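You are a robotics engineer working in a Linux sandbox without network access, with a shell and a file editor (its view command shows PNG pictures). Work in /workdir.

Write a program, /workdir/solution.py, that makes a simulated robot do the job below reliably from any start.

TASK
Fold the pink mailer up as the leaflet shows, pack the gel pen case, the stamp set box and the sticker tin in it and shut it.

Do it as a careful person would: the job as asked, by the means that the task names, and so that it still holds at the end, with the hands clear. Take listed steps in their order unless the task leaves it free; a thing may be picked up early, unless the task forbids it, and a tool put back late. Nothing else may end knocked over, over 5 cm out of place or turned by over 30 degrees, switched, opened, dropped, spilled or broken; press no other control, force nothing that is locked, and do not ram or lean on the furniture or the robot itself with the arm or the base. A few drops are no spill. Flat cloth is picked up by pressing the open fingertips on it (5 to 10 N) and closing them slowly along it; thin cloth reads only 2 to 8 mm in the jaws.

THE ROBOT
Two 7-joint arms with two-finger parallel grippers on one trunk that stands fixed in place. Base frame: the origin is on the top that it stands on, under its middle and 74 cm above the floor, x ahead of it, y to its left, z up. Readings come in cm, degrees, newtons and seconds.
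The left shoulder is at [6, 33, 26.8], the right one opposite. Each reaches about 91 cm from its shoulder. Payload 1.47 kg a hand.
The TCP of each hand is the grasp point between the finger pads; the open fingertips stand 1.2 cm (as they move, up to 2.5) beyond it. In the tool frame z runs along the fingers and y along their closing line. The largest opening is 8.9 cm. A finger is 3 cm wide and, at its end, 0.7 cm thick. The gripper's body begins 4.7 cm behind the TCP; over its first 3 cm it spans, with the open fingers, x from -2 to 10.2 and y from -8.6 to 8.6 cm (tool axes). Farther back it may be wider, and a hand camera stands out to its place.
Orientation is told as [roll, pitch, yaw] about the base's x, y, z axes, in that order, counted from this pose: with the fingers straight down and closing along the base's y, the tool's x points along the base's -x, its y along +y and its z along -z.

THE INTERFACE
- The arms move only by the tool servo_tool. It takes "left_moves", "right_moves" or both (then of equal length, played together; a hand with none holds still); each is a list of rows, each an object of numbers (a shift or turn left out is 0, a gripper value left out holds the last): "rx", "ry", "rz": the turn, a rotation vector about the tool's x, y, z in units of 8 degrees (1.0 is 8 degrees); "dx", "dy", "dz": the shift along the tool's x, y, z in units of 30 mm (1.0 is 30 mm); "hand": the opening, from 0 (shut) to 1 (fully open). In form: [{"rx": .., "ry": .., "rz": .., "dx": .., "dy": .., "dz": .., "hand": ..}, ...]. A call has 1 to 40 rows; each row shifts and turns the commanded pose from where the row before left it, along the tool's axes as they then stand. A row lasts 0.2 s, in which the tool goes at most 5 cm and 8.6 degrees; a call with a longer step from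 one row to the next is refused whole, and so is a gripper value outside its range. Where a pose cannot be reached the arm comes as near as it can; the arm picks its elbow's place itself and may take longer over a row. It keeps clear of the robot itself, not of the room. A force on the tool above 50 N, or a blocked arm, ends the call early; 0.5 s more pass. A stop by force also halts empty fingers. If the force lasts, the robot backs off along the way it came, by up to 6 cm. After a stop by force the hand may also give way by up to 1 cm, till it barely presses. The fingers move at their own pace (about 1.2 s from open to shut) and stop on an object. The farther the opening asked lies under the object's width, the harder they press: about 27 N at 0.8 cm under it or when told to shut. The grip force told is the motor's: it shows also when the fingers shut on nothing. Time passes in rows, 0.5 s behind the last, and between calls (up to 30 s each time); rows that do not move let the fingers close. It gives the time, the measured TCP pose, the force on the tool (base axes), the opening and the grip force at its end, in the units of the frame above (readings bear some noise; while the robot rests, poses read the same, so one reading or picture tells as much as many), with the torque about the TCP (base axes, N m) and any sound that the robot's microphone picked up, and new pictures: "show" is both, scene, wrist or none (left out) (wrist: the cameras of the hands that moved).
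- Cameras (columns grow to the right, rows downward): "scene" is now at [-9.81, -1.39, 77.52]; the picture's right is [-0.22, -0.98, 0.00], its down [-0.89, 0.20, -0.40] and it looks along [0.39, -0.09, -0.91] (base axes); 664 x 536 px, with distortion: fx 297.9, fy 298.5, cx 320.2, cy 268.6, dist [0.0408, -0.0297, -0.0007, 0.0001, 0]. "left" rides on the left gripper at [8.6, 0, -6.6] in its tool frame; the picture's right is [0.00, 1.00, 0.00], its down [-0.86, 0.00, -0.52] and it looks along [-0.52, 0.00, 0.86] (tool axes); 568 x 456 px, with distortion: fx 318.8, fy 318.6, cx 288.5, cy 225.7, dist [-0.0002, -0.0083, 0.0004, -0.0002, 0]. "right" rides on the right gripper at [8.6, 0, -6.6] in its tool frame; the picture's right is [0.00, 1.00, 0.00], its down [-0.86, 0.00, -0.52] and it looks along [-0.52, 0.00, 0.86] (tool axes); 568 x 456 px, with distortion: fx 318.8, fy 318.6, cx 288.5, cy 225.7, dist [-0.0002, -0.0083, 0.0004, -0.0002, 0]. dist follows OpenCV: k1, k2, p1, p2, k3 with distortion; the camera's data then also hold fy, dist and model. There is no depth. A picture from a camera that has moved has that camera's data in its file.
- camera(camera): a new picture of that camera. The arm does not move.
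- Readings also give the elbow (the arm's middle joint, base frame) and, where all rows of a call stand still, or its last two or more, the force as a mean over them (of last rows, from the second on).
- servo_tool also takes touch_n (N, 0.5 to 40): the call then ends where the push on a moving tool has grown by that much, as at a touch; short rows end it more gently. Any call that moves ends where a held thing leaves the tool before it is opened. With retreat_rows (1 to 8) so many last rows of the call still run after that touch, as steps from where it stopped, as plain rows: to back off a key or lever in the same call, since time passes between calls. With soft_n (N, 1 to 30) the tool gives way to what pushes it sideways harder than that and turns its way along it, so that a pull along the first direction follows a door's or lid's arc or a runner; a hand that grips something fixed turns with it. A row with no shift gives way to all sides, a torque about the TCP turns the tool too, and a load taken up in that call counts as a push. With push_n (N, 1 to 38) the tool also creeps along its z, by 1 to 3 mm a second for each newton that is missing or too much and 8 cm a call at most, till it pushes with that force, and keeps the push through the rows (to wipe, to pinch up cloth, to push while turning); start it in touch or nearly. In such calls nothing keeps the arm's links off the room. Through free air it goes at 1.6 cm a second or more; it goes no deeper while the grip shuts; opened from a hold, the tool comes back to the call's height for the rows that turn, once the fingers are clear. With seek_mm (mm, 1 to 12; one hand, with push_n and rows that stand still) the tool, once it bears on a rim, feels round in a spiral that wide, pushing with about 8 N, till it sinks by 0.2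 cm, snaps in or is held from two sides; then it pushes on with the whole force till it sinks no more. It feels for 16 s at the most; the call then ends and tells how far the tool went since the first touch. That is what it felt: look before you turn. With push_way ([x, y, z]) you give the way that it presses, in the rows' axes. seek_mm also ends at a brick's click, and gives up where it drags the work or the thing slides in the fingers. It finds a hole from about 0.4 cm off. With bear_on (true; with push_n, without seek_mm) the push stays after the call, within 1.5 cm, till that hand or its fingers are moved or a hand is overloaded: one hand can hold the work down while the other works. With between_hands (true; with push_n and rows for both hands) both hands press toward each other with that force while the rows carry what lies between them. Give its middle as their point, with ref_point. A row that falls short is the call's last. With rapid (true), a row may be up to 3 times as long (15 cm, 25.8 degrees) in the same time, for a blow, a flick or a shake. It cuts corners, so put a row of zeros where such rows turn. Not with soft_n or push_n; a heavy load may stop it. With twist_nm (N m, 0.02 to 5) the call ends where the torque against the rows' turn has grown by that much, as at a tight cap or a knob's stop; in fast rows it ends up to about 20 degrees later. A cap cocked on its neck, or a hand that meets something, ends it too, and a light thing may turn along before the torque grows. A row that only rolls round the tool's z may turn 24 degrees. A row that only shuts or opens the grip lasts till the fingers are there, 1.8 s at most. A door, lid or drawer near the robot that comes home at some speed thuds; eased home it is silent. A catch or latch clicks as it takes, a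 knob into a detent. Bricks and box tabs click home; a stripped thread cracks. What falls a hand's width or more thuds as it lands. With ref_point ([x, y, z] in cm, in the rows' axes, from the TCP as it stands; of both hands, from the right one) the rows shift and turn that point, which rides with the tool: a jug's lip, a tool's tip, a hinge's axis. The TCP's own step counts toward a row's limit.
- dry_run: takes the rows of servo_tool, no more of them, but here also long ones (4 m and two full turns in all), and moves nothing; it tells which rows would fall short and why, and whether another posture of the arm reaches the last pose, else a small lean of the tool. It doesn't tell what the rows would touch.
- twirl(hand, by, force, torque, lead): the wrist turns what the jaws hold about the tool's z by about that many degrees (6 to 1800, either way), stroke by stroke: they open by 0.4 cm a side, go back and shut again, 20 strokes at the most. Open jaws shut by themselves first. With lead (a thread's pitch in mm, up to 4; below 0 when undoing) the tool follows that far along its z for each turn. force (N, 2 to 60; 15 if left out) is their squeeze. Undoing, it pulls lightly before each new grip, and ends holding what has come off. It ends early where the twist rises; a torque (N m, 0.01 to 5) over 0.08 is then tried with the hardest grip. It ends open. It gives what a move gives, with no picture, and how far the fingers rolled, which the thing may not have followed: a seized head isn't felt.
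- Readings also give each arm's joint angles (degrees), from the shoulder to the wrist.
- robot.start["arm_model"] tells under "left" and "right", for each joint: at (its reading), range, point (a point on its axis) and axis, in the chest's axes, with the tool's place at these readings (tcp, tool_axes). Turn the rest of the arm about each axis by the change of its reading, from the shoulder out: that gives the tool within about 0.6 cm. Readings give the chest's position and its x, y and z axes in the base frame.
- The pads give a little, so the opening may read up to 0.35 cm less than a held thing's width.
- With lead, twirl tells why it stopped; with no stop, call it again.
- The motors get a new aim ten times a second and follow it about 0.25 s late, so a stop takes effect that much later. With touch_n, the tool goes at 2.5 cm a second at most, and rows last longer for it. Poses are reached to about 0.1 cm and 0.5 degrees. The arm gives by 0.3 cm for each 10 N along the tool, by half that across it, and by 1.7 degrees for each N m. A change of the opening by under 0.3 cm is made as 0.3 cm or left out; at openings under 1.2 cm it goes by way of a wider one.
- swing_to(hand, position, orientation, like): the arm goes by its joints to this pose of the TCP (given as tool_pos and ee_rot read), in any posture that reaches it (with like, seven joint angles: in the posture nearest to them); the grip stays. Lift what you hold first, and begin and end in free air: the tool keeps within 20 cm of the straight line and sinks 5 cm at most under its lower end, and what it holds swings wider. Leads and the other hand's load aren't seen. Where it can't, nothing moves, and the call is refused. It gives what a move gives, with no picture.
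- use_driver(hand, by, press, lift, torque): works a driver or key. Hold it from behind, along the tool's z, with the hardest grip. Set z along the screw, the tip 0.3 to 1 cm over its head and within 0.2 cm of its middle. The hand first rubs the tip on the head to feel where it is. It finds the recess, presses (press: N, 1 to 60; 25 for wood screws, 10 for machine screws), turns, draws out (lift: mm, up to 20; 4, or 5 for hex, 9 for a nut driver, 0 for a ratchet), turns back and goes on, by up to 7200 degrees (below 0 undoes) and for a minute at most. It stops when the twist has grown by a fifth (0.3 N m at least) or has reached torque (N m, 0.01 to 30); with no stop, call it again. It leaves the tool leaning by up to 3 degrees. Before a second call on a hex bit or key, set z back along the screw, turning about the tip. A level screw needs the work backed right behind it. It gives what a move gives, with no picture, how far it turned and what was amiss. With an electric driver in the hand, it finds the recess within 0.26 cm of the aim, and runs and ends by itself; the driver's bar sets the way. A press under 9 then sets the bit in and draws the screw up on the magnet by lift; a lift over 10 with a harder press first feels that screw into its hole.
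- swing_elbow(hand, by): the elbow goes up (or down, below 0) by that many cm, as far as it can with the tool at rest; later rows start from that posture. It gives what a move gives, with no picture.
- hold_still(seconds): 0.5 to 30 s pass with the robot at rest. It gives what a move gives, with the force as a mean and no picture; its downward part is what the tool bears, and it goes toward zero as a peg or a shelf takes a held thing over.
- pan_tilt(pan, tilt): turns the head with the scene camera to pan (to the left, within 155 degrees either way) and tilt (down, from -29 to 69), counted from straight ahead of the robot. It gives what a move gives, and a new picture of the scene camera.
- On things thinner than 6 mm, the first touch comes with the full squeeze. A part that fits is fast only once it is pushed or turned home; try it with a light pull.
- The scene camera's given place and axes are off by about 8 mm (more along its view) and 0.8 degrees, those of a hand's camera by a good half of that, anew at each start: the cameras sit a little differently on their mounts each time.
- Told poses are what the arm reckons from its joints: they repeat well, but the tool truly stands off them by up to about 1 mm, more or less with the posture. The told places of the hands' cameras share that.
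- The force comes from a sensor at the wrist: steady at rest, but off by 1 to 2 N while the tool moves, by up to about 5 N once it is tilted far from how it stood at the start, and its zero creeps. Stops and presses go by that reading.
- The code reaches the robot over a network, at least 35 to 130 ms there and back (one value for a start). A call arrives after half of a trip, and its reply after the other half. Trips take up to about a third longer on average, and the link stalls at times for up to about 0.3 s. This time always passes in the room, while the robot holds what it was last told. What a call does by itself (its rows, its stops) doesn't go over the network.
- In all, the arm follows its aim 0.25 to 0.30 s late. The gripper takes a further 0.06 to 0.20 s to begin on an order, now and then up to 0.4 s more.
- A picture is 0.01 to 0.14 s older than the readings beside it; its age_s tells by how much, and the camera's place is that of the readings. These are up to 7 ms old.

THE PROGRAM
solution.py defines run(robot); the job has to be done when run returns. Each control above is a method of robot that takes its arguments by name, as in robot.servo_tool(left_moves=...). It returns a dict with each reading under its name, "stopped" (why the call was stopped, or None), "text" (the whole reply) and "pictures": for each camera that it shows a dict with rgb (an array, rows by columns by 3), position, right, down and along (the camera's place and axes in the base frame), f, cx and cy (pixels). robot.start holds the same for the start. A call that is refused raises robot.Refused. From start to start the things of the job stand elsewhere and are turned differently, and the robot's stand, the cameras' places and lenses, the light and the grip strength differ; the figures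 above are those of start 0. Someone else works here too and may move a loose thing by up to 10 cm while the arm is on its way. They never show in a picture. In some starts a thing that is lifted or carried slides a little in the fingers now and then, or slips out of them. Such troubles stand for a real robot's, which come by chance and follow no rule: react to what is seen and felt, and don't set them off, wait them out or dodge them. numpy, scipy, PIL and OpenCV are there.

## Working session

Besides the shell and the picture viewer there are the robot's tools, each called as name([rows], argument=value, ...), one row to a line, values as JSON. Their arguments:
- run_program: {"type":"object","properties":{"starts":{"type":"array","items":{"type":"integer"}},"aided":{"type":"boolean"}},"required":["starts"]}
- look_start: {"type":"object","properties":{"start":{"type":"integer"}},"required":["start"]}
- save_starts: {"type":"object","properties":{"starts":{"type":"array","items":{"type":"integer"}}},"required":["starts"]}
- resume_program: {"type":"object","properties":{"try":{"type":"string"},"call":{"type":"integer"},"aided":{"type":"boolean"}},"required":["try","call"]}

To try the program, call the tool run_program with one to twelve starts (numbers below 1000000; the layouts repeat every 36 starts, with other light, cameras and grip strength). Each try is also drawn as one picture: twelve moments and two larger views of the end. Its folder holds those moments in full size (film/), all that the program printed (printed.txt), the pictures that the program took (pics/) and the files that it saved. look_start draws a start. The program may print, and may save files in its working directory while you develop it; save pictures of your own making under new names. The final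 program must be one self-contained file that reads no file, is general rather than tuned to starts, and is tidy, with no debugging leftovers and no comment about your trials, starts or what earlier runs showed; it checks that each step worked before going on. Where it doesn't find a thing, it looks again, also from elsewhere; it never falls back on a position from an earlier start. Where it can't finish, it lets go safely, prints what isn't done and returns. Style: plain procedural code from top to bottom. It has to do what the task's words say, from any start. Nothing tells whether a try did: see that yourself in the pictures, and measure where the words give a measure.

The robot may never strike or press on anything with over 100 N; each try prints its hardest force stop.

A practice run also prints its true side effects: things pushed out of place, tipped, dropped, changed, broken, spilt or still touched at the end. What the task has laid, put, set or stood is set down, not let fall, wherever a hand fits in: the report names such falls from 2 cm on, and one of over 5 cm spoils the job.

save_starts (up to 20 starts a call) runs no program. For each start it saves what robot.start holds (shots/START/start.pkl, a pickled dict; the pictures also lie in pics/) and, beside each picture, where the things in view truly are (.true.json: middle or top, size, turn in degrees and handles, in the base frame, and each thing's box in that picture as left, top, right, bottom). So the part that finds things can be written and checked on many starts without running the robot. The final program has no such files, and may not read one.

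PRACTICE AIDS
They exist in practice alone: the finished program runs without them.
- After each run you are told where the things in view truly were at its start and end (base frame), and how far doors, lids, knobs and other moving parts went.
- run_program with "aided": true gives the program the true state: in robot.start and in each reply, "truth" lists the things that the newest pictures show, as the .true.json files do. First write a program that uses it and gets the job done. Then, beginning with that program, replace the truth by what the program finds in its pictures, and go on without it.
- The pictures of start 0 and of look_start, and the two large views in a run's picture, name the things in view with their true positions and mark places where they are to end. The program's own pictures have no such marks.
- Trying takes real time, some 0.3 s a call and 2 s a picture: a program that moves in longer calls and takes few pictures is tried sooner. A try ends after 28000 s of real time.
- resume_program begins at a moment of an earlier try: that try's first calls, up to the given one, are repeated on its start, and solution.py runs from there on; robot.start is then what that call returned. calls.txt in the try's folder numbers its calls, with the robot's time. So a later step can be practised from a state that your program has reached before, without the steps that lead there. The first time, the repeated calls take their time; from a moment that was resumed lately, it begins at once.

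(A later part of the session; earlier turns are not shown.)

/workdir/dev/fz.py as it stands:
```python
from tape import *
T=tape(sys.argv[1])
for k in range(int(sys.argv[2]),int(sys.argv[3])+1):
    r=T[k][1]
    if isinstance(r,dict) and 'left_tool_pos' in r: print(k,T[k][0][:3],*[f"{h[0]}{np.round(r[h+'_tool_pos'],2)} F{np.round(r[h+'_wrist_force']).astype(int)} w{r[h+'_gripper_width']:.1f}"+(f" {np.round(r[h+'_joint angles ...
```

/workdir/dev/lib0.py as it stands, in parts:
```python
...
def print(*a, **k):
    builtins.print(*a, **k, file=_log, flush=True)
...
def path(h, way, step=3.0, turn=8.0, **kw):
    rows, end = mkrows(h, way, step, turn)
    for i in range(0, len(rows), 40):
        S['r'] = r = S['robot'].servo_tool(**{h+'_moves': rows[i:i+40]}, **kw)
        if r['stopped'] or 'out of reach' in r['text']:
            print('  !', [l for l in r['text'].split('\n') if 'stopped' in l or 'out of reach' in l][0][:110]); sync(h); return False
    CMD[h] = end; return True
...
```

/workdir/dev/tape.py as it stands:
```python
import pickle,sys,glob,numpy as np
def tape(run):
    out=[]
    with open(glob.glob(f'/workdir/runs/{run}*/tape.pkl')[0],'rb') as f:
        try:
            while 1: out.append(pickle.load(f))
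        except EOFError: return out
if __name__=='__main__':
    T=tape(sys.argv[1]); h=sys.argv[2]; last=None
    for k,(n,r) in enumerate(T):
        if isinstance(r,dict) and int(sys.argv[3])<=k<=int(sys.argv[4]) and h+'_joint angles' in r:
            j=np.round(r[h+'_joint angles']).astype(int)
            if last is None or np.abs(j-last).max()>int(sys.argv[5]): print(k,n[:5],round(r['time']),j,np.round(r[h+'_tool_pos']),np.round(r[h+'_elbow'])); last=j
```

```bash
cd /workdir/dev; python3 fz.py 109_start457 22 42 right; echo; python3 fz.py 109_start457 62 78 right; sed -n 22,42p ../runs/109_start457/calls.txt | cut -c1-200; tail -30 ../runs/109_start457/printed.txt | cut -c1-250
```

```text
23 ser l[ 27.93 -14.82   3.  ] F[-1  0  0] w0.0 r[ 40.81 -22.37  14.41] F[0 0 0] w8.9 [ -3 -12  20 143   6  51  98]
24 ser l[ 27.96 -14.83   2.59] F[-1  2  5] w0.0 r[ 40.81 -22.36  14.42] F[0 0 0] w8.9 [ -3 -12  20 143   6  51  98]
25 ser l[ 27.99 -14.86   2.48] F[-2  4 14] w0.0 r[ 40.81 -22.36  14.42] F[0 0 0] w8.9 [ -3 -12  20 143   6  51  98]
26 ser l[ 27.99 -14.85   2.47] F[-4  6 25] w0.0 r[ 40.81 -22.36  14.42] F[0 0 0] w8.9 [ -3 -12  20 143   6  51  98]
27 ser l[ 27.99 -14.83   2.46] F[-4  4 30] w0.0 r[ 40.81 -22.36  14.43] F[0 0 0] w8.9 [ -3 -12  20 143   6  51  98]
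28 ser l[ 27.98 -14.82   2.46] F[-2  1 29] w0.0 r[ 40.81 -22.36  14.43] F[0 0 0] w8.9 [ -3 -12  20 143   6  51  98]
30 ser l[ 27.98 -14.82   2.46] F[-2  0 30] w0.0 r[ 40.06 -18.21   1.67] F[0 0 0] w8.9 [  0  10  22 147  -6  27 113]
31 ser l[ 27.98 -14.82   2.46] F[-2  1 30] w0.0 r[ 40.06 -18.35   1.6 ] F[0 0 0] w8.9 [  0  10  22 147  -6  27 113]
32 ser l[ 27.98 -14.82   2.46] F[-2  1 29] w0.0 r[ 40.08 -18.3    1.49] F[0 0 0] w8.9 [  0  10  22 147  -6  27 113]
33 ser l[ 27.98 -14.82   2.46] F[-2  0 30] w0.0 r[ 40.06 -18.31   1.38] F[1 0 0] w8.9 [  0  10  22 147  -7  26 114]
34 ser l[ 27.98 -14.82   2.46] F[-2  0 30] w0.0 r[ 40.07 -18.31   1.25] F[0 0 3] w8.9 [  0  11  22 147  -7  26 114]
35 ser l[ 27.99 -14.82   2.46] F[-2  0 30] w0.0 r[ 39.77 -18.29   1.19] F[14  1 -2] w9.0 [  0  10  22 148  -7  26 114]
36 ser l[ 27.99 -14.82   2.46] F[-2  1 30] w0.0 r[ 39.76 -18.29   1.19] F[19  0 -3] w9.0 [  0  10  22 148  -7  26 114]
37 ser l[ 27.98 -14.8    2.61] F[-1  1  3] w0.0 r[ 39.66 -18.35   1.45] F[-1  0  2] w8.9 [  0  10  22 147  -6  27 114]
38 ser l[ 28.01 -14.8   13.45] F[ 0  0 -1] w0.0 r[ 39.71 -18.35   1.46] F[-1  0  2] w8.9 [  0  10  22 147  -6  27 114]
39 ser l[ 28.01 -14.81  13.46] F[-1 -1  0] w0.0 r[ 39.71 -18.35   1.46] F[-1  0  2] w8.9 [  0  10  22 147  -6  27 114]
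40 ser l[ 28.01 -14.81  13.45] F[-1 -1  0] w0.0 r[ 39.72 -18.38  10.49] F[0 0 0] w8.9 [  0  -6  24 145   5  44 106]
41 ser l[36.25 -1.55 24.08] F[-1 -1  0] w0.0 r[ 39.73 -18.38  10.45] F[0 0 0] w8.9 [  0  -6  24 145   5  44 106]
42 ser l[36.27 -1.54 24.05] F[ 0 -1 -1] w0.0 r[ 39.11 -37.47  24.19] F[0 0 0] w0.0 [ -2 -21 -19 135  17  75 -29]

62 ser l[ 27.86 -14.88   2.46] F[-2  2 29] w0.0 r[ 40.86 -22.53  14.41] F[0 0 0] w8.9 [ -5 -12  22 143   7  51  98]
64 ser l[ 27.86 -14.88   2.46] F[-2  2 29] w0.0 r[ 40.22 -18.23   1.61] F[0 0 0] w8.9 [ -2  10  24 147  -7  27 114]
65 ser l[ 27.86 -14.88   2.46] F[-2  2 29] w0.0 r[ 40.24 -18.24   1.53] F[0 0 0] w8.9 [ -2  10  24 147  -8  27 114]
66 ser l[ 27.86 -14.88   2.46] F[-2  2 29] w0.0 r[ 40.24 -18.25   1.46] F[0 0 0] w8.9 [ -2  11  24 147  -8  26 114]
67 ser l[ 27.86 -14.88   2.46] F[-2  2 30] w0.0 r[ 40.25 -18.25   1.35] F[0 0 0] w8.9 [ -2  11  23 147  -8  26 114]
68 ser l[ 27.86 -14.88   2.46] F[-2  2 29] w0.0 r[ 40.25 -18.26   1.27] F[-1  0  4] w8.9 [ -2  11  23 146  -8  26 114]
69 ser l[ 27.86 -14.88   2.46] F[-2  2 29] w0.0 r[ 39.79 -18.28   1.13] F[ 9  1 -1] w9.0 [ -2  11  23 148  -8  25 114]
70 ser l[ 27.86 -14.88   2.46] F[-2  2 29] w0.0 r[ 39.78 -18.27   1.12] F[13  0 -1] w9.0 [ -2  11  23 148  -8  25 115]
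71 ser l[ 27.87 -14.89   2.46] F[-2  1 29] w0.0 r[ 37.15 -18.47   5.25] F[0 0 0] w8.9 [ -2  -2  26 152   4  32 108]
72 ser l[ 27.87 -14.89   2.46] F[-2  1 29] w0.0 r[ 35.04 -23.92   5.34] F[0 0 0] w8.9 [-11  -2  19 151  23  46  78]
73 ser l[ 27.87 -14.89   2.46] F[-2  2 30] w0.0 r[ 39.32 -23.99   5.08] F[0 0 0] w0.0 [-11   6  18 142  19  47  80]
74 ser l[ 27.87 -14.89   2.46] F[-2  2 29] w0.0 r[ 39.3  -23.99   5.09] F[0 0 0] w0.0 [-11   6  18 142  19  47  80]
75 ser l[ 27.51 -14.2   11.58] F[-1 -1  0] w0.0 r[ 39.31 -23.99   5.07] F[0 0 0] w0.0 [-11   6  18 142  19  47  80]
76 ser l[ 27.59 -14.22  11.58] F[-1 -1  0] w0.0 r[ 39.3  -23.99   5.07] F[0 0 0] w8.9 [-11   6  18 142  19  47  80]
77 ser l[ 27.59 -14.21  11.58] F[-1 -1  0] w0.0 r[ 39.27 -23.95  14.13] F[0 0 0] w8.9 [-11  -6  17 138  19  64  82]
78 ser l[36.27 -1.46 24.01] F[0 0 0] w0.0 r[ 39.3  -23.93  14.11] F[0 0 0] w8.9 [-11  -6  17 138  19  64  82]
22 48.4 s camera
23 50.1 s servo_tool
24 51.1 s servo_tool
25 52.3 s servo_tool
26 53.5 s servo_tool
27 54.6 s servo_tool
28 55.4 s servo_tool
29 55.4 s camera
30 57.3 s servo_tool
31 58.1 s servo_tool
32 59.0 s servo_tool
33 59.8 s servo_tool
34 60.6 s servo_tool
35 62.4 s servo_tool
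36 63.4 s servo_tool
37 64.9 s servo_tool
38 66.3 s servo_tool
39 67.3 s servo_tool
40 68.5 s servo_tool
41 70.8 s servo_tool
42 75.8 s servo_tool
Not done: folding the mailer, packing it, shutting it; the front wall could not be raised.
```

```bash
cd /workdir/dev; python3 fz.py 109_start458 22 62 | head -60; ls ../runs/109_start457; ls ../runs/109_start457/film | head -20
```

```text
22 ser l[21.53 -9.31 24.2 ] F[0 0 0] w0.0 r[ 44.17 -37.45  24.22] F[0 0 0] w0.0
24 ser l[ 17.41 -20.45  26.36] F[0 0 0] w0.0 r[ 44.15 -37.45  24.23] F[0 0 0] w0.0
25 ser l[ 17.47 -20.47  39.97] F[1 0 0] w0.0 r[ 44.15 -37.44  24.23] F[ 0  1 -1] w0.0
26 swi l[ 17.41 -20.43  39.98] F[0 0 0] w0.0 r[ 44.15 -37.44  24.23] F[0 0 0] w0.0
27 ser l[ 17.4  -20.49  26.39] F[0 0 0] w0.0 r[ 44.15 -37.44  24.23] F[0 1 0] w0.0
29 ser l[21.18 -9.21 24.18] F[0 0 0] w0.0 r[ 44.15 -37.44  24.22] F[0 1 0] w0.0
31 ser l[21.17 -9.24 24.2 ] F[0 0 0] w0.0 r[ 34.59 -21.28  14.48] F[0 0 0] w8.9
32 ser l[ 19.63 -21.97  10.34] F[0 1 0] w0.0 r[ 34.59 -21.29  14.47] F[0 0 0] w8.9
34 ser l[ 19.48 -21.96   2.77] F[ 0  1 -1] w0.0 r[ 34.59 -21.29  14.48] F[0 0 0] w8.9
35 ser l[ 19.49 -21.95   2.75] F[0 1 0] w0.0 r[ 34.59 -21.29  14.48] F[0 0 0] w8.9
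36 ser l[ 19.49 -21.95   2.76] F[ 0  1 -1] w0.0 r[ 34.59 -21.29  14.48] F[0 0 0] w8.9
37 ser l[ 19.49 -21.95   2.75] F[ 0  1 -1] w0.0 r[ 34.59 -21.29  14.47] F[0 0 0] w8.9
38 ser l[ 19.49 -21.95   2.75] F[0 1 0] w0.0 r[ 34.59 -21.29  14.47] F[0 0 0] w8.9
39 ser l[ 19.49 -21.95   2.75] F[0 1 0] w0.0 r[ 34.59 -21.29  14.48] F[0 0 0] w8.9
40 ser l[ 19.49 -21.95   2.75] F[ 0  1 -1] w0.0 r[ 34.59 -21.29  14.48] F[0 0 0] w8.9
41 ser l[ 19.49 -21.95   2.75] F[0 1 0] w0.0 r[ 34.59 -21.29  14.47] F[0 0 0] w8.9
42 ser l[ 19.49 -21.95   2.75] F[ 0  1 -1] w0.0 r[ 34.59 -21.29  14.47] F[0 0 0] w8.9
43 ser l[ 19.49 -21.95   2.75] F[ 0  1 -1] w0.0 r[ 34.59 -21.29  14.47] F[0 0 0] w8.9
44 ser l[ 19.49 -21.95   2.75] F[ 0  1 -1] w0.0 r[ 34.59 -21.29  14.48] F[0 0 0] w8.9
45 ser l[ 19.53 -21.9   13.72] F[ 0  1 -1] w0.0 r[ 34.59 -21.3   14.48] F[0 0 0] w8.9
46 ser l[ 19.51 -21.93  13.67] F[0 1 0] w0.0 r[ 34.59 -21.3   14.47] F[0 0 0] w8.9
47 ser l[ 19.5  -21.93  13.67] F[0 1 0] w0.0 r[ 34.6  -21.32  23.43] F[0 0 0] w8.9
48 ser l[21.07 -9.46 24.19] F[0 0 0] w0.0 r[ 34.6  -21.27  23.54] F[0 0 0] w8.9
49 ser l[21.06 -9.49 24.18] F[0 0 0] w0.0 r[ 43.85 -37.49  24.21] F[0 0 0] w0.0
51 ser l[21.05 -9.49 24.17] F[0 0 0] w0.0 r[ 38.07 -66.01  34.47] F[0 0 0] w0.0
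52 ser l[ 27.78 -27.4   22.01] F[1 0 0] w7.0 r[ 38.05 -66.03  34.46] F[0 0 0] w0.0
54 ser l[ 27.8  -27.3    2.67] F[0 0 0] w7.0 r[ 38.07 -66.    34.46] F[0 0 0] w0.0
55 ser l[ 27.82 -27.33   2.16] F[0 0 2] w7.0 r[ 38.07 -66.    34.46] F[0 0 0] w0.0
56 ser l[ 27.84 -27.35   2.12] F[0 1 6] w7.1 r[ 38.07 -66.    34.46] F[0 0 0] w0.0
57 ser l[ 27.86 -27.37   2.1 ] F[0 2 9] w7.2 r[ 38.07 -66.    34.47] F[0 0 0] w0.0
58 ser l[ 27.87 -27.38   2.09] F[ 0  3 10] w7.2 r[ 38.07 -66.    34.47] F[0 0 0] w0.0
59 ser l[ 30.62 -24.72   2.08] F[-2 -2  8] w7.1 r[ 38.07 -66.    34.47] F[0 0 0] w0.0
60 ser l[ 30.85 -24.4    8.16] F[0 0 1] w7.0 r[ 38.07 -66.    34.46] F[0 0 0] w0.0
61 ser l[ 30.76 -24.22  21.48] F[ 0  0 -1] w7.0 r[ 37.99 -66.    34.43] F[0 0 0] w0.0
calls.txt
film
film.png
log.txt
pics
printed.txt
shots.pkl
solution.py
tape.pkl
00_0s.png
01_19s.png
02_48s.png
03_65s.png
04_81s.png
05_108s.png
06_130s.png
07_168s.png
08_203s.png
09_241s.png
10_299s.png
11_347s.png
```

```bash
cd /workdir/dev; cat > q13.py <<'EOF'
import sys,re,glob,os
from tape import *
for run in sorted(glob.glob('../runs/10[5-9]_*')):
    name=os.path.basename(run)
    if not os.path.exists(run+'/tape.pkl'): continue
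    log=open(run+'/log.txt').read().splitlines()
    T=tape(name)
    for i,l in enumerate(log):
        m=re.match(r'\[\d+s c(\d+)\] == raise_front (\w+)',l)
        if not m: continue
        c=int(m.group(1)); h=m.group(2)
        # find the call where the hand is low with open fingers
        ks=[k for k in range(c,min(c+45,len(T))) if isinstance(T[k][1],dict) and h+'_tool_pos' in T[k][1] and T[k][1][h+'_tool_pos'][2]<2.0]
        if not ks: continue
        ks=[k for k in ks if k<ks[0]+10]
        out=' '.join(f"{T[k][1][h+'_tool_pos'][2]:.2f}:{T[k][1][h+'_wrist_force'][0]:.0f}/{T[k][1][h+'_wrist_force'][2]:.0f}" for k in ks[-4:])
        k=ks[-1]+1
        while not (isinstance(T[k][1],dict) and h+'_tool_pos' in T[k][1]): k+=1
        res=[T[j][1] for j in range(ks[-1],min(ks[-1]+5,len(T))) if isinstance(T[j][1],dict) and h+'_tool_pos' in T[j][1]]
        print(name[:3],name[-3:],h[0],out,'|',' '.join(f"{r[h+'_wrist_force'][0]:.0f}/{r[h+'_wrist_force'][2]:.0f}" for r in res[1:3]), 'w',res[-1][h+'_gripper_width'], 'STOP' if any(r['stopped'] for r in res) else '', np.round(T[ks[-1]][1][h+'_joint angles'])[[3,5]])
EOF
python3 q13.py
```

```text
106 396 r 1.51:-1/2 1.45:-0/3 1.42:2/6 1.41:7/4 | 8/3 2/1 w 0.33  [162.  20.]
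106 438 l 1.47:-1/2 1.44:-0/3 1.35:6/6 1.33:11/7 | 9/7 4/1 w 0.31  [151.  68.]
106 439 r 1.46:-0/2 1.42:-0/3 1.38:3/6 1.36:6/7 | 9/3 3/1 w 0.35  [139.  29.]
106 444 r 1.38:10/6 1.41:0/-0 1.41:0/0 1.41:-0/0 | 0/0 0/-0 w 0.0  [165.  25.]
106 444 r 1.44:-1/2 1.36:-0/4 1.36:3/12 1.35:9/10 | 10/7 4/1 w 0.32  [166.  24.]
108 438 l 1.50:0/0 1.43:-0/3 1.36:6/6 1.34:11/7 | 10/7 4/0 w 0.31  [151.  68.]
108 439 r 1.46:-1/2 1.38:-0/3 1.36:3/5 1.35:4/7 | 9/3 3/1 w 0.32  [139.  29.]
109 447 r 1.42:0/2 1.37:1/4 1.34:12/6 1.34:18/7 | 14/7 0/-0 w 8.88  [158.  60.]
109 447 r 1.45:-0/1 1.38:0/4 1.37:4/8 1.37:12/6 | 4/-2 0/-0 w 8.88  [158.  56.]
109 447 r 1.43:-0/2 1.41:0/4 1.35:4/8 1.36:9/9 | 3/-2 0/-0 w 8.88  [158.  67.]
109 447 r 1.45:-0/-0 1.39:-1/2 1.36:4/6 1.32:6/8 | 3/-1 0/-0 w 8.88  [158.  71.]
109 447 r 1.46:0/1 1.40:0/4 1.36:4/8 1.36:6/10 | 2/-2 4/0 w 8.88  [158.  63.]
109 447 r 1.36:4/6 1.36:4/6 1.36:3/7 1.36:3/7 | 3/7 3/7 w 4.28  [159.  80.]
109 448 r 1.54:-0/2 1.48:0/3 1.44:4/6 1.42:7/6 | 10/4 4/1 w 0.32  [149.  24.]
109 450 r 1.45:-0/2 1.39:0/3 1.38:4/6 1.35:8/5 | 10/4 4/1 w 0.32  [155.  22.]
109 452 r 1.42:-0/2 1.37:-0/3 1.35:3/6 1.35:7/6 | 9/3 4/2 w 0.31  [156.  22.]
109 453 r 1.48:0/-0 1.44:-0/2 1.39:4/6 1.38:10/6 | 12/4 10/4 w 8.88  [158.  64.]
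109 453 r 1.48:0/1 1.42:0/3 1.42:4/6 1.39:4/8 | 2/-2 4/0 w 0.32  [155.  62.]
109 454 r 1.44:-0/3 1.36:0/4 1.37:3/7 1.35:5/8 | 0/0 0/0 w 8.88 STOP [157.  22.]
109 454 r 1.48:-0/1 1.42:-0/3 1.37:2/8 1.38:6/6 | 9/4 3/1 w 0.32  [158.  22.]
109 456 r 1.53:-0/2 1.49:-0/4 1.45:3/6 1.45:5/7 | 9/3 3/1 w 0.31  [164.  20.]
109 457 r 1.19:19/-3 1.45:-1/2 1.46:-1/2 1.46:-1/2 | 0/0 0/0 w 0.0  [147.  27.]
109 457 r 1.35:0/0 1.27:-1/4 1.13:9/-1 1.12:13/-1 | 0/0 0/0 w 0.0  [148.  25.]
109 457 r 1.08:16/-1 1.23:2/1 1.24:1/2 1.24:1/2 | 0/-0 0/-0 w 0.0  [146.  28.]
109 457 r 1.20:17/-0 1.32:2/-1 1.33:2/-0 1.33:1/-0 | 0/0 0/0 w 0.0  [147.  27.]
109 457 r 1.18:19/-4 1.31:2/-0 1.31:1/1 1.33:1/0 | 0/-0 0/-0 w 0.0  [147.  27.]
109 457 r 1.16:19/-2 1.25:2/2 1.25:2/1 1.26:1/2 | 0/0 0/0 w 0.0  [146.  28.]
109 458 r 1.45:-0/2 1.43:-0/4 1.37:4/5 1.37:6/5 | 8/4 3/0 w 0.36  [159.  21.]
109 459 r 1.31:-0/0 1.28:0/1 1.18:7/1 1.26:11/0 | 9/4 4/1 w 0.33  [151.  24.]
109 460 r 1.44:-0/2 1.40:-0/3 1.40:3/6 1.38:7/5 | 9/4 3/1 w 0.33  [146.  24.]
109 461 r 1.48:-0/2 1.39:0/3 1.41:4/6 1.40:8/6 | 10/4 4/2 w 0.32  [151.  24.]
```

View /workdir/runs/109_start457/film/03_65s.png

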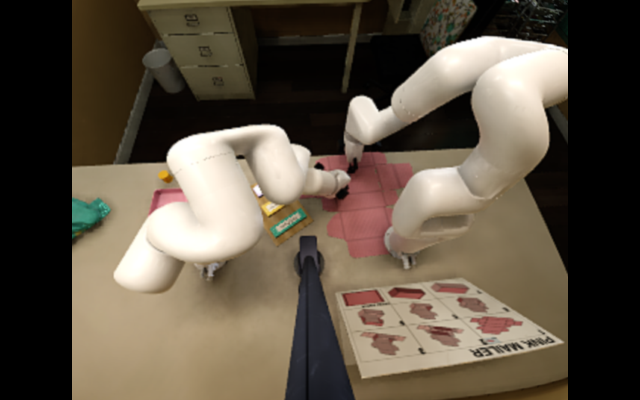

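```bash
cd /workdir/dev; cat > q14.py <<'EOF'
import sys,re,glob,os
from tape import *
for run in sorted(glob.glob('../runs/109_*')):
    name=os.path.basename(run)
    log=open(run+'/log.txt').read().splitlines()
    T=tape(name)
    for i,l in enumerate(log):
        m=re.match(r'\[\d+s c(\d+)\] == raise_front (\w+)',l)
        if not m: continue
        c=int(m.group(1)); h=m.group(2)
        ks=[k for k in range(c,min(c+45,len(T))) if isinstance(T[k][1],dict) and h+'_tool_pos' in T[k][1] and T[k][1][h+'_tool_pos'][2]<2.0]
        if not ks: continue
        ks=[k for k in ks if k<ks[0]+8]
        t0=np.array(T[ks[0]][1][h+'_ft_torque'])
        print(name[-3:],h[0],' '.join(f"{T[k][1][h+'_tool_pos'][2]:.2f}:{T[k][1][h+'_wrist_force'][2]:.1f}N/{T[k][1][h+'_ft_torque'][1]-t0[1]:+.2f}" for k in ks))
EOF
python3 q14.py; python3 fz.py 109_start454 22 48 left | cut -c1-170; grep -n "raise_front" -A8 ../runs/109_start454/log.txt | head -30 | cut -c1-200
```

```text
447 r 1.71:-0.2N/+0.00 1.59:-0.1N/+0.00 1.48:-0.3N/-0.01 1.42:2.2N/-0.09 1.37:3.8N/-0.19 1.34:5.5N/-0.28 1.34:6.6N/-0.17
447 r 1.73:-0.2N/+0.00 1.63:-0.1N/+0.00 1.54:0.0N/+0.01 1.45:1.1N/-0.05 1.38:3.8N/-0.17 1.37:8.1N/-0.43 1.37:5.9N/-0.24
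447 r 1.72:0.1N/+0.00 1.63:-0.1N/+0.00 1.48:-0.1N/+0.01 1.43:2.2N/-0.11 1.41:3.7N/-0.21 1.35:8.1N/-0.47 1.36:9.2N/-0.44
447 r 1.77:-0.2N/+0.00 1.64:0.0N/-0.01 1.54:-0.1N/+0.01 1.45:-0.1N/-0.04 1.39:2.1N/-0.13 1.36:6.3N/-0.31 1.32:8.2N/-0.32
447 r 1.73:-0.3N/+0.00 1.66:-0.2N/-0.01 1.55:-0.1N/-0.02 1.46:1.4N/-0.09 1.40:3.9N/-0.17 1.36:8.3N/-0.44 1.36:10.4N/-0.43
447 r 1.70:-0.3N/+0.00 1.65:-0.2N/+0.01 1.53:-0.2N/+0.01 1.43:2.1N/-0.10 1.39:3.9N/-0.18 1.36:6.4N/-0.37 1.36:6.5N/-0.36 1.36:6.5N/-0.36
448 r 1.70:0.5N/+0.00 1.58:0.2N/+0.01 1.54:1.5N/-0.04 1.48:3.3N/-0.12 1.44:5.8N/-0.33 1.42:5.8N/-0.32
450 r 1.64:0.2N/+0.00 1.58:0.5N/+0.00 1.47:0.2N/-0.02 1.45:1.9N/-0.07 1.39:3.2N/-0.15 1.38:5.5N/-0.32 1.35:5.0N/-0.20
452 r 1.75:0.0N/+0.00 1.60:0.2N/+0.03 1.49:0.3N/+0.05 1.42:2.2N/-0.04 1.37:3.2N/-0.15 1.35:5.9N/-0.27 1.35:6.1N/-0.16
453 r 1.69:-0.2N/+0.00 1.57:-0.1N/+0.07 1.48:-0.1N/+0.03 1.44:2.4N/-0.07 1.39:6.4N/-0.25 1.38:6.3N/-0.28
453 r 1.61:-0.6N/+0.00 1.56:-0.4N/-0.04 1.48:0.7N/-0.08 1.42:3.0N/-0.20 1.42:5.8N/-0.36 1.39:8.2N/-0.50
454 r 1.70:0.3N/+0.00 1.54:0.5N/+0.01 1.47:0.3N/+0.01 1.44:2.8N/-0.10 1.36:4.2N/-0.17 1.37:7.1N/-0.27 1.35:8.5N/-0.28
454 r 1.67:0.4N/+0.00 1.57:0.4N/+0.01 1.48:1.1N/-0.04 1.42:3.4N/-0.14 1.37:8.0N/-0.36 1.38:6.4N/-0.25
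456 r 1.72:0.1N/+0.00 1.62:0.2N/+0.01 1.53:2.2N/-0.06 1.49:3.6N/-0.14 1.45:6.5N/-0.26 1.45:7.4N/-0.24
457 r 1.67:0.3N/+0.00 1.60:0.3N/-0.02 1.49:0.3N/-0.04 1.38:0.0N/+0.06 1.25:2.6N/+0.15 1.19:-2.2N/+0.35 1.19:-2.7N/+0.50 1.45:1.7N/-0.05
457 r 1.61:0.1N/+0.00 1.53:0.1N/+0.05 1.46:0.5N/+0.01 1.35:0.2N/+0.01 1.27:3.5N/+0.19 1.13:-0.6N/+0.20 1.12:-0.8N/+0.30
457 r 1.62:0.0N/+0.00 1.51:0.3N/-0.03 1.44:0.1N/-0.02 1.30:0.6N/+0.02 1.28:2.5N/+0.13 1.09:-1.0N/+0.33 1.08:-1.3N/+0.39 1.23:1.2N/+0.20
457 r 1.57:0.0N/+0.00 1.53:0.2N/-0.01 1.44:0.2N/+0.04 1.35:0.3N/+0.07 1.30:4.3N/+0.26 1.20:0.5N/+0.42 1.20:-0.1N/+0.56 1.32:-0.6N/+0.09
457 r 1.67:-0.1N/+0.00 1.58:0.1N/+0.00 1.49:0.2N/-0.01 1.38:0.1N/+0.05 1.28:2.4N/+0.13 1.19:-1.5N/+0.34 1.18:-3.7N/+0.48 1.31:-0.2N/+0.11
457 r 1.60:-0.2N/+0.00 1.53:0.2N/-0.01 1.43:0.0N/+0.04 1.34:-0.2N/+0.01 1.30:1.8N/+0.08 1.17:-1.2N/+0.35 1.16:-2.3N/+0.46 1.25:1.7N/+0.18
458 r 1.78:0.0N/+0.00 1.66:0.0N/+0.03 1.48:0.3N/-0.02 1.45:2.1N/-0.12 1.43:4.2N/-0.21 1.37:4.9N/-0.29 1.37:5.4N/-0.22
459 r 1.74:0.1N/+0.00 1.61:0.0N/-0.01 1.54:0.0N/+0.00 1.31:0.1N/-0.04 1.28:0.6N/-0.03 1.18:1.0N/-0.04 1.26:0.5N/-0.06
460 r 1.75:-0.3N/+0.00 1.59:-0.4N/+0.03 1.53:-0.1N/+0.01 1.44:2.2N/-0.10 1.40:3.2N/-0.12 1.40:5.6N/-0.18 1.38:4.9N/-0.16
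461 r 1.70:0.1N/+0.00 1.57:0.2N/+0.01 1.50:0.9N/-0.02 1.48:2.1N/-0.08 1.39:3.3N/-0.13 1.41:5.7N/-0.34 1.40:5.8N/-0.32
22 ser l[19.32  2.93 24.18] F[ 1 -1  0] w0.0 [ 19 -66  42 159  50  61  60] r[ 38.02 -27.73  24.22] F[-1  0 -1] w0.0
24 ser l[13.69 -7.62 26.33] F[0 0 0] w0.0 [ 25 -36  49 136  28  56   0] r[ 38.01 -27.83  24.19] F[-1  0 -1] w0.0
25 ser l[13.67 -7.52 39.99] F[0 0 0] w0.0 [ 22 -35  42 115  22  78   1] r[ 38.01 -27.83  24.19] F[-1  0 -1] w0.0
26 swi l[13.59 -7.47 40.  ] F[1 0 0] w0.0 [ 74 -23   7 116  -3  74  23] r[ 38.01 -27.83  24.19] F[-1  0  0] w0.0
27 ser l[13.59 -7.48 26.35] F[1 0 0] w0.0 [ 72 -23   9 138  -3  51  24] r[ 38.01 -27.83  24.19] F[-1  0 -1] w0.0
29 ser l[18.81  3.2  24.22] F[0 0 0] w0.0 [ 54 -52  14 163  12  44  90] r[ 38.01 -27.82  24.19] F[-1  0  0] w0.0
30 ser l[18.81  3.26 39.99] F[ 0 -1  0] w0.0 [ 52 -50  10 136   8  68  90] r[ 38.01 -27.83  24.19] F[-1  0  0] w0.0
31 swi l[18.77  3.23 40.  ] F[0 0 0] w0.0 [ 54 -50   9 136   6  68  92] r[ 38.01 -27.83  24.19] F[-1  0  0] w0.0
32 ser l[18.76  3.19 24.17] F[0 0 0] w0.0 [ 57 -52  12 163   9  43  93] r[ 38.01 -27.83  24.19] F[-1  0 -1] w0.0
34 ser l[18.8   3.2  24.21] F[1 0 0] w0.0 [ 57 -52  12 163   9  43  93] r[ 33.02 -13.28  14.41] F[0 0 0] w8.9
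35 ser l[ 18.31 -12.36  10.65] F[ 0 -1  0] w0.0 [-21 -18  99 153 -10  -7 131] r[ 33.02 -13.29  14.46] F[0 0 0] w8.9
37 ser l[ 18.34 -12.28   2.96] F[ 0 -1  0] w0.0 [-49 -31 128 151 -11 -22 138] r[ 33.02 -13.28  14.46] F[0 0 0] w8.9
38 ser l[ 18.32 -12.33   2.57] F[1 0 5] w0.0 [-50 -32 129 151 -11 -23 138] r[ 33.02 -13.28  14.45] F[0 0 0] w8.9
39 ser l[ 18.33 -12.31   2.42] F[-1  4 17] w0.0 [-50 -33 129 151 -11 -24 138] r[ 33.02 -13.29  14.46] F[0 0 0] w8.9
40 ser l[ 18.33 -12.3    2.41] F[-2  7 29] w0.0 [-50 -33 129 151 -11 -25 139] r[ 33.01 -13.29  14.46] F[0 0 0] w8.9
41 ser l[ 18.33 -12.29   2.41] F[ 0  2 28] w0.0 [-50 -33 129 152 -11 -26 139] r[ 33.01 -13.28  14.46] F[0 0 1] w8.9
43 ser l[ 18.33 -12.29   2.41] F[ 0  2 28] w0.0 [-50 -33 129 152 -11 -26 139] r[ 30.55 -10.09   1.7 ] F[0 0 0] w8.9
44 ser l[ 18.33 -12.29   2.41] F[ 0  2 28] w0.0 [-50 -33 129 152 -11 -26 139] r[ 30.49 -10.12   1.54] F[0 0 0] w8.9
45 ser l[ 18.33 -12.29   2.41] F[ 0  2 28] w0.0 [-50 -33 129 152 -11 -26 139] r[ 30.48 -10.11   1.47] F[0 0 0] w8.9
46 ser l[ 18.33 -12.29   2.41] F[ 0  2 28] w0.0 [-50 -33 129 152 -11 -26 139] r[ 30.51 -10.1    1.44] F[0 0 3] w8.9
47 ser l[ 18.33 -12.29   2.41] F[ 0  2 28] w0.0 [-50 -33 129 152 -10 -26 139] r[ 30.59 -10.05   1.36] F[0 0 4] w8.9
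48 ser l[ 18.33 -12.29   2.41] F[ 0  2 28] w0.0 [-50 -33 129 152 -10 -26 139] r[ 30.09 -10.35   1.37] F[3 2 7] w8.9
14:[72s c33] == raise_front right
15-[72s c33]   pin 1 7 0.0 -1.0
16-[79s c36] look r ok 0.95 moved(0.0 0.1 0) | true (-0.1 -0.1 z0.2 y-0 t0)
17-[85s c42] look r ok 0.94 moved(-0.0 -0.1 -0) | true (-0.1 -0.1 z0.2 y-0 t0)
18-[96s c50] stopped: stopped in row 8 (left hand): the force on the tool passed its limit at 50 N (the readings are from after the stop); the commanded pose is now the measured one
19-[106s c56] look r ok 0.95 moved(-0.4 -0.2 -1) front=1 | true (-0.1 -0.1 z0.2 y-0 t0) front=0
20-[106s c56] == drag
21-[106s c56] lead right 0 [array([ 23., -16.,  30.])] None
22-[112s c60] look r ok 0.97 moved(0.0 -0.0 -0) front=-0 | true (-0.1 -0.0 z0.2 y-0 t0)
--
28:[126s c69] == raise_front right
29-[126s c69]   pin 1 7 0.0 -1.0
30-[133s c72] look r ok 0.95 moved(0.1 0.1 0) front=-1 | true (-0.2 -0.1 z0.2 y-1 t0) front=0
31-[139s c79] look r ok 0.94 moved(-0.0 -0.2 -0) front=-1 | true (-0.2 -0.1 z0.2 y-0 t0) front=0
32-[158s c90] plan tuck 11 [array([ 40., -17.,   0.])] (np.float64(1.3), np.float64(0.3))
33-[166s c91]   tilt 0.0
34-[169s c92] == raise_back right
35-[172s c95] look l ok 0.95 moved(0.2 -0.1 1) | true (-0.2 -0.2 z0.2 y0 t0)
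36-[172s c95]   pin back 0
```

```bash
cd /workdir/dev; head -c 6000 ../runs/109_start447/log.txt | cut -c1-420; python3 fz.py 109_start447 18 50 right | cut -c1-170
```

```text
[12s c5] survey [0.45, 0.61, 0.47]
[19s c9] survey [0.45, 0.61, 0.47]
[19s c9] == drag
[19s c9] lead right 0 [array([ 23., -19., -15.])] None
[31s c13] look r ok 0.95 moved(0.1 -0.2 1) | true (0.3 0.2 z0.2 y1 t0)
[35s c14] untwist right [-14. -61. -22. 159.   6.  84. -10.] [-39. -49.  -3. 129.  21. 110. -21.]
[39s c18] look r ok 0.95 moved(0.0 0.5 0) | true (0.3 -0.3 z0.2 y0 t0)
[43s c20] look l ok 0.94 moved(0.7 -0.2 1) | true (-0.4 -0.2 z0.2 y-1 t0)
[46s c22] look l ok 0.95 moved(-0.5 0.1 -0) | true (0.1 -0.2 z0.2 y-1 t0)
[46s c22] calibrated 4 0.93 {'left': array([ 0.3, -0.3,  0.2, -0.2, -0.2,  0.2]), 'right': array([ 0.4, -0.4,  0.2,  0.1,  0.4, -0.6])}
[46s c22] == raise_front right
[46s c22]   pin 0 18 0.0 -1.0
[54s c25] look r ok 0.94 moved(-0.3 0.1 0) | true (0.2 0.0 z0.2 y-1 t0)
[61s c32] look r ok 0.93 moved(0.0 -0.0 -0) | true (0.2 0.1 z0.2 y-0 t0)
[74s c41] short: right 11.2 [-51.6 -81.7  82.5 156.2  79.1  88.2  75.7] ["right hand out of reach, approached as far as the arm can: row 2 (row 2: the arm would meet the robot's body; short by 1.3 cm and 0.0 degrees)", "right joints allow a turn about the tool's z of: [100.0, -290.0]"]
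[85s c47] look r ok 0.96 moved(-0.1 0.0 -1) front=16 | true (-0.2 0.2 z0.2 y-1 t0) front=16
[85s c47] == drag
[85s c47] lead right 0 [array([ 23., -19., -14.])] None
[91s c51] look r ok 0.97 moved(-0.1 0.2 0) front=14 | true (-0.1 -0.0 z0.2 y-1 t0) front=16
[94s c53] look r ok 0.95 moved(0.1 -0.2 -0) front=16 | true (-0.1 0.2 z0.2 y-1 t0) front=16
[98s c54] untwist left [ 12. -26.  45. 131.  34.  62. -64.] [ 62. -18.   0. 111.  10.  76. -44.]
[102s c58] look l ok 0.91 moved(-0.1 0.0 -0) front=17 | true (-0.1 0.2 z0.2 y-0 t0)
[106s c60] look l ok 0.91 moved(0.0 -0.0 -0) front=16 | true (-0.1 0.2 z0.2 y-0 t0) front=16
[106s c60] calibrated 4 0.94 {'left': array([ 0.3, -0.3,  0.2, -0.2, -0.3,  0.1]), 'right': array([ 0.4, -0.4,  0.2,  0.2,  0.4, -0.5])}
[106s c60] == raise_front right
[106s c60]   pin 0 18 0.0 -1.0
[114s c63] look r ok 0.90 moved(-0.2 0.2 0) front=15 | true (0.1 -0.1 z0.2 y-1 t0) front=16
[120s c70] look r ok 0.89 moved(0.0 -0.0 -0) front=15 | true (0.1 -0.1 z0.2 y-1 t0) front=16
[133s c79] short: right 11.3 [-49.5 -66.7  83.9 156.8  74.3  74.1  79.5] ['right hand out of reach, approached as far as the arm can: row 2 (row 2: the arm would meet the other arm; short by 1.6 cm and 0.0 degrees)', "right joints allow a turn about the tool's z of: [0.0, -290.0]"]
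[134s c80] short: left 9.0 [ 94.1  20.4 -17.9 131.3 150.3   6.7 -54.5] ['left hand out of reach, approached as far as the arm can: row 1 (row 1: the arm would meet the other arm; short by 0.7 cm and 0.0 degrees)', "left joints allow a turn about the tool's z of: [0.0, -30.0]"]
[144s c85] look r ok 0.95 moved(0.0 -0.0 -0) front=19 | true (-0.0 0.2 z0.2 y-0 t0) front=19
[144s c85] == drag
[144s c85] lead right 0 [array([ 23., -18., -15.])] None
[151s c89] look r ok 0.97 moved(-0.1 0.1 0) front=18 | true (0.0 0.0 z0.2 y-1 t0) front=19
[154s c91] look r ok 0.96 moved(0.0 -0.1 -0) front=19 | true (0.0 0.2 z0.2 y-1 t0) front=19
[158s c93] look l ok 0.93 moved(0.0 0.0 0) front=18 | true (-0.0 0.1 z0.2 y-1 t0)
[161s c95] look l ok 0.92 moved(0.0 -0.1 -0) front=20 | true (-0.0 0.2 z0.2 y-0 t0) front=19
[161s c95] calibrated 4 0.94 {'left': array([ 0.4, -0.2,  0.2, -0.2, -0.4,  0.2]), 'right': array([ 0.3, -0.4,  0.3,  0.1,  0.5, -0.4])}
[161s c95] == raise_front right
[161s c95]   pin 1 18 0.0 -1.0
[169s c98] look r ok 0.79 moved(-0.2 0.3 0) front=16 | true (0.2 -0.1 z0.2 y-1 t0) front=19
[177s c106] look r ok 0.89 moved(0.0 0.0 0) front=18 | true (0.2 -0.2 z0.2 y-1 t0) front=19
[190s c115] short: right 11.5 [-51.5 -78.3  82.6 155.4  77.7  85.7  77.4] ["right hand out of reach, approached as far as the arm can: row 2 (row 2: the arm would meet the robot's body; short by 0.7 cm and 0.0 degrees)", "right joints allow a turn about the tool's z of: [10.0, -290.0]"]
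[201s c121] look r ok 0.96 moved(-0.0 -0.1 -0) front=23 | true (-0.0 0.1 z0.2 y0 t0) front=23
[201s c121] == drag
[201s c121] lead right 0 [array([ 23., -18., -14.])] None
[207s c125] look r ok 0.96 moved(-0.0 0.1 0) front=23 | true (-0.0 -0.1 z0.2 y0 t0) front=23
[211s c127] look r ok 0.97 moved(0.0 -0.2 -0) front=24 | true (-0.1 0.1 z0.2 y0 t0) front=23
[214s c129] look l ok 0.90 moved(0.0 0.0 0) front=20 | true (-0.1 0.1 z0.2 y0 t0)
[218s c131] look l ok 0.93 moved(-0.0 -0.0 -0) front=24 | true (-0.1 0.1 z0.2 y1 t0) front=23
[218s c131] calibrated 4 0.92 {'left': array([ 0.4, -0.2,  0.2, -0.1, -0.4,  0.1]), 'right': array([ 0.4, -0.4,  0.2,  0.2,  0.3, -0.6])}
[218s c131] == raise_front right
[218s c131]   pin 1 18 0.0 -1.0
[225s c134] look r ok 0.92 moved(-0.2 0.3 0) front=22 | true (0.2 -0.2 z0.2 y0 t0) front=23
[232s c141] look r ok 0.92 moved(0.0 -0.0 0) front=22 | true (0.1 -0.2 z0.2 y0 t0) front=23
[244s c150] short: right 12.2 [-51.2 -69.   84.2 155.1  75.1  76.1  79. ] ["right hand out of reach, approached as far as the arm can: row 2 (row 2: the arm would meet the robot's body; short by 0.5 cm and 0.0 degrees)", "right joints allow a turn about the tool's z of: [0.0, -290.0]"]
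[256s c155] untwist right [-44. -56.   2. 158.  23.  91. -31.] [-38. -49.  -3. 129.  21. 110. -20.]
[260s c159] look r ok 0.95 moved(0.0 -0.1 -0) front=23 | true (-0.0 0.1 z0.2 y0 t0) front=23
[260s c159] == drag
[260s c159] lead right 0 [array([ 23., -18., -14.])] None
[266s c163] look r ok 0.96 moved(-0.1 0.1 0) front=23 | true (0.0 0.1 z0.2 y0 t0) front=23
[270s c164] untwist right [-37. -56.  -3. 158.  20.  89. -27.] [-38. -49.  -3. 129.  21. 110. -20.]
[274s c168] look r ok 0.96 moved(0.1 -0.1 -0) front=24 | true (-0.0 0.2 z0.2 y0 t0) front=23
[277s c170] look l ok 0.87 moved(0.1 0.0 0) front=22 | true (-0.1 0.1 z0.2 y0 t0)
[281s c172] look l ok 0.93 moved(-0.0 -0.0 -0) front=24 | true (-0.1 0.1 z0.2 y0 t0) front=23
[281s c172] calibrated 4 0.92 {'left': array([ 0.4, -0.2,  0.2, -0.2, -0.5,  0.2]), 'right': array([ 0.3, -0.4,  0.2,  0.1,  0.4, -0.
19 ser l[22.46 -6.1  26.31] F[0 0 0] w0.0 r[ 24.4  -37.47  24.2 ] F[0 1 0] w0.0 [-38 -56  -3 158  20  89 -27]
21 ser l[33.84 -2.33 24.16] F[0 0 0] w0.0 r[ 24.4  -37.47  24.21] F[0 1 0] w0.0 [-38 -56  -3 158  20  89 -27]
23 ser l[33.84 -2.33 24.17] F[0 0 0] w0.0 r[ 31.86 -23.91  14.43] F[0 0 0] w8.9 [-47 -62  59 155  51  79  79]
24 ser l[ 21.8  -12.94  10.54] F[0 1 0] w0.0 r[ 31.82 -23.91  14.42] F[0 0 0] w8.9 [-47 -62  59 155  51  79  79]
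26 ser l[ 21.47 -12.76   3.02] F[0 0 0] w0.0 r[ 31.82 -23.92  14.41] F[0 0 0] w8.9 [-47 -62  59 155  51  79  79]
27 ser l[ 21.52 -12.84   2.57] F[-1  2  6] w0.0 r[ 31.82 -23.91  14.41] F[0 0 0] w8.9 [-47 -62  59 155  51  79  79]
28 ser l[ 21.51 -12.84   2.48] F[-1  5 17] w0.0 r[ 31.82 -23.91  14.42] F[0 0 0] w8.9 [-47 -62  59 155  51  79  79]
29 ser l[ 21.51 -12.83   2.46] F[-1  5 27] w0.0 r[ 31.82 -23.92  14.42] F[0 0 0] w8.9 [-47 -62  59 155  51  79  79]
30 ser l[ 21.5  -12.83   2.46] F[ 0  5 30] w0.0 r[ 31.82 -23.91  14.42] F[0 0 0] w8.9 [-47 -62  59 155  51  79  79]
31 ser l[ 21.5  -12.82   2.46] F[-1  2 31] w0.0 r[ 31.82 -23.91  14.42] F[0 0 0] w8.9 [-47 -62  59 155  51  79  79]
33 ser l[ 21.5  -12.82   2.46] F[-1  2 31] w0.0 r[ 32.02 -19.75   1.71] F[0 0 0] w8.9 [-54 -56  92 156  76  61  78]
34 ser l[ 21.5  -12.82   2.46] F[-1  2 31] w0.0 r[ 32.04 -19.78   1.59] F[0 0 0] w8.9 [-54 -56  92 156  76  61  78]
35 ser l[ 21.5  -12.82   2.46] F[-1  2 31] w0.0 r[ 32.03 -19.75   1.48] F[0 0 0] w8.9 [-55 -56  92 156  76  61  77]
36 ser l[ 21.5  -12.82   2.46] F[-1  2 31] w0.0 r[ 32.07 -19.74   1.42] F[0 0 2] w8.9 [-55 -56  93 156  76  61  77]
37 ser l[ 21.5  -12.82   2.46] F[-1  2 31] w0.0 r[ 32.15 -19.77   1.37] F[ 1 -1  4] w8.9 [-55 -56  93 156  77  61  77]
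38 ser l[ 21.5  -12.82   2.46] F[-1  2 31] w0.0 r[ 31.69 -19.63   1.34] F[12 -2  6] w8.9 [-53 -56  92 157  77  60  78]
39 ser l[ 21.42 -12.77   2.47] F[-1  2 31] w0.0 r[ 31.55 -19.63   1.34] F[18 -6  7] w8.9 [-52 -56  92 158  78  60  78]
40 ser l[ 21.18 -12.72   2.46] F[-4  4 32] w0.0 r[ 29.55 -19.26   5.74] F[14 -5  7] w8.9 [-44 -84  81 160  79  89  80]
41 ser l[ 21.18 -12.72   2.46] F[-4  4 32] w0.0 r[ 31.46 -19.68   5.33] F[0 0 0] w8.9 [-52 -82  82 156  79  88  76]
42 ser l[ 21.35 -12.23  11.84] F[0 0 0] w0.0 r[ 31.46 -19.67   5.34] F[0 0 0] w8.9 [-52 -82  82 156  79  88  76]
43 ser l[ 21.37 -12.26  11.85] F[0 0 0] w0.0 r[ 31.46 -19.67   5.34] F[0 0 0] w8.9 [-52 -82  82 156  79  88  76]
44 ser l[ 21.37 -12.27  11.84] F[0 0 0] w0.0 r[ 31.42 -19.64  14.42] F[0 0 0] w8.9 [-49 -74  64 152  60  90  80]
45 ser l[33.64 -2.59 24.21] F[0 0 0] w0.0 r[ 31.43 -19.65  14.38] F[0 0 0] w8.9 [-49 -74  64 152  60  90  80]
46 ser l[33.63 -2.59 24.19] F[0 0 0] w0.0 r[ 25.17 -37.69  24.18] F[ 0  1 -1] w0.0 [-48 -53   5 156  25  91 -35]
48 ser l[33.63 -2.59 24.19] F[0 0 0] w0.0 r[ 24.85 -37.61  24.22] F[0 1 0] w0.0 [-49 -54   5 156  25  92 -34]
49 ser l[33.76 -2.69 24.15] F[0 0 0] w0.0 r[ 24.85 -37.61  24.22] F[0 1 0] w0.0 [-49 -54   5 156  25  92 -34]
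50 ser l[33.76 -2.7  24.17] F[0 0 0] w0.0 r[ 36.79 -30.91  22.37] F[0 1 0] w0.0 [-19 -35  12 149  23  66 -95]
```

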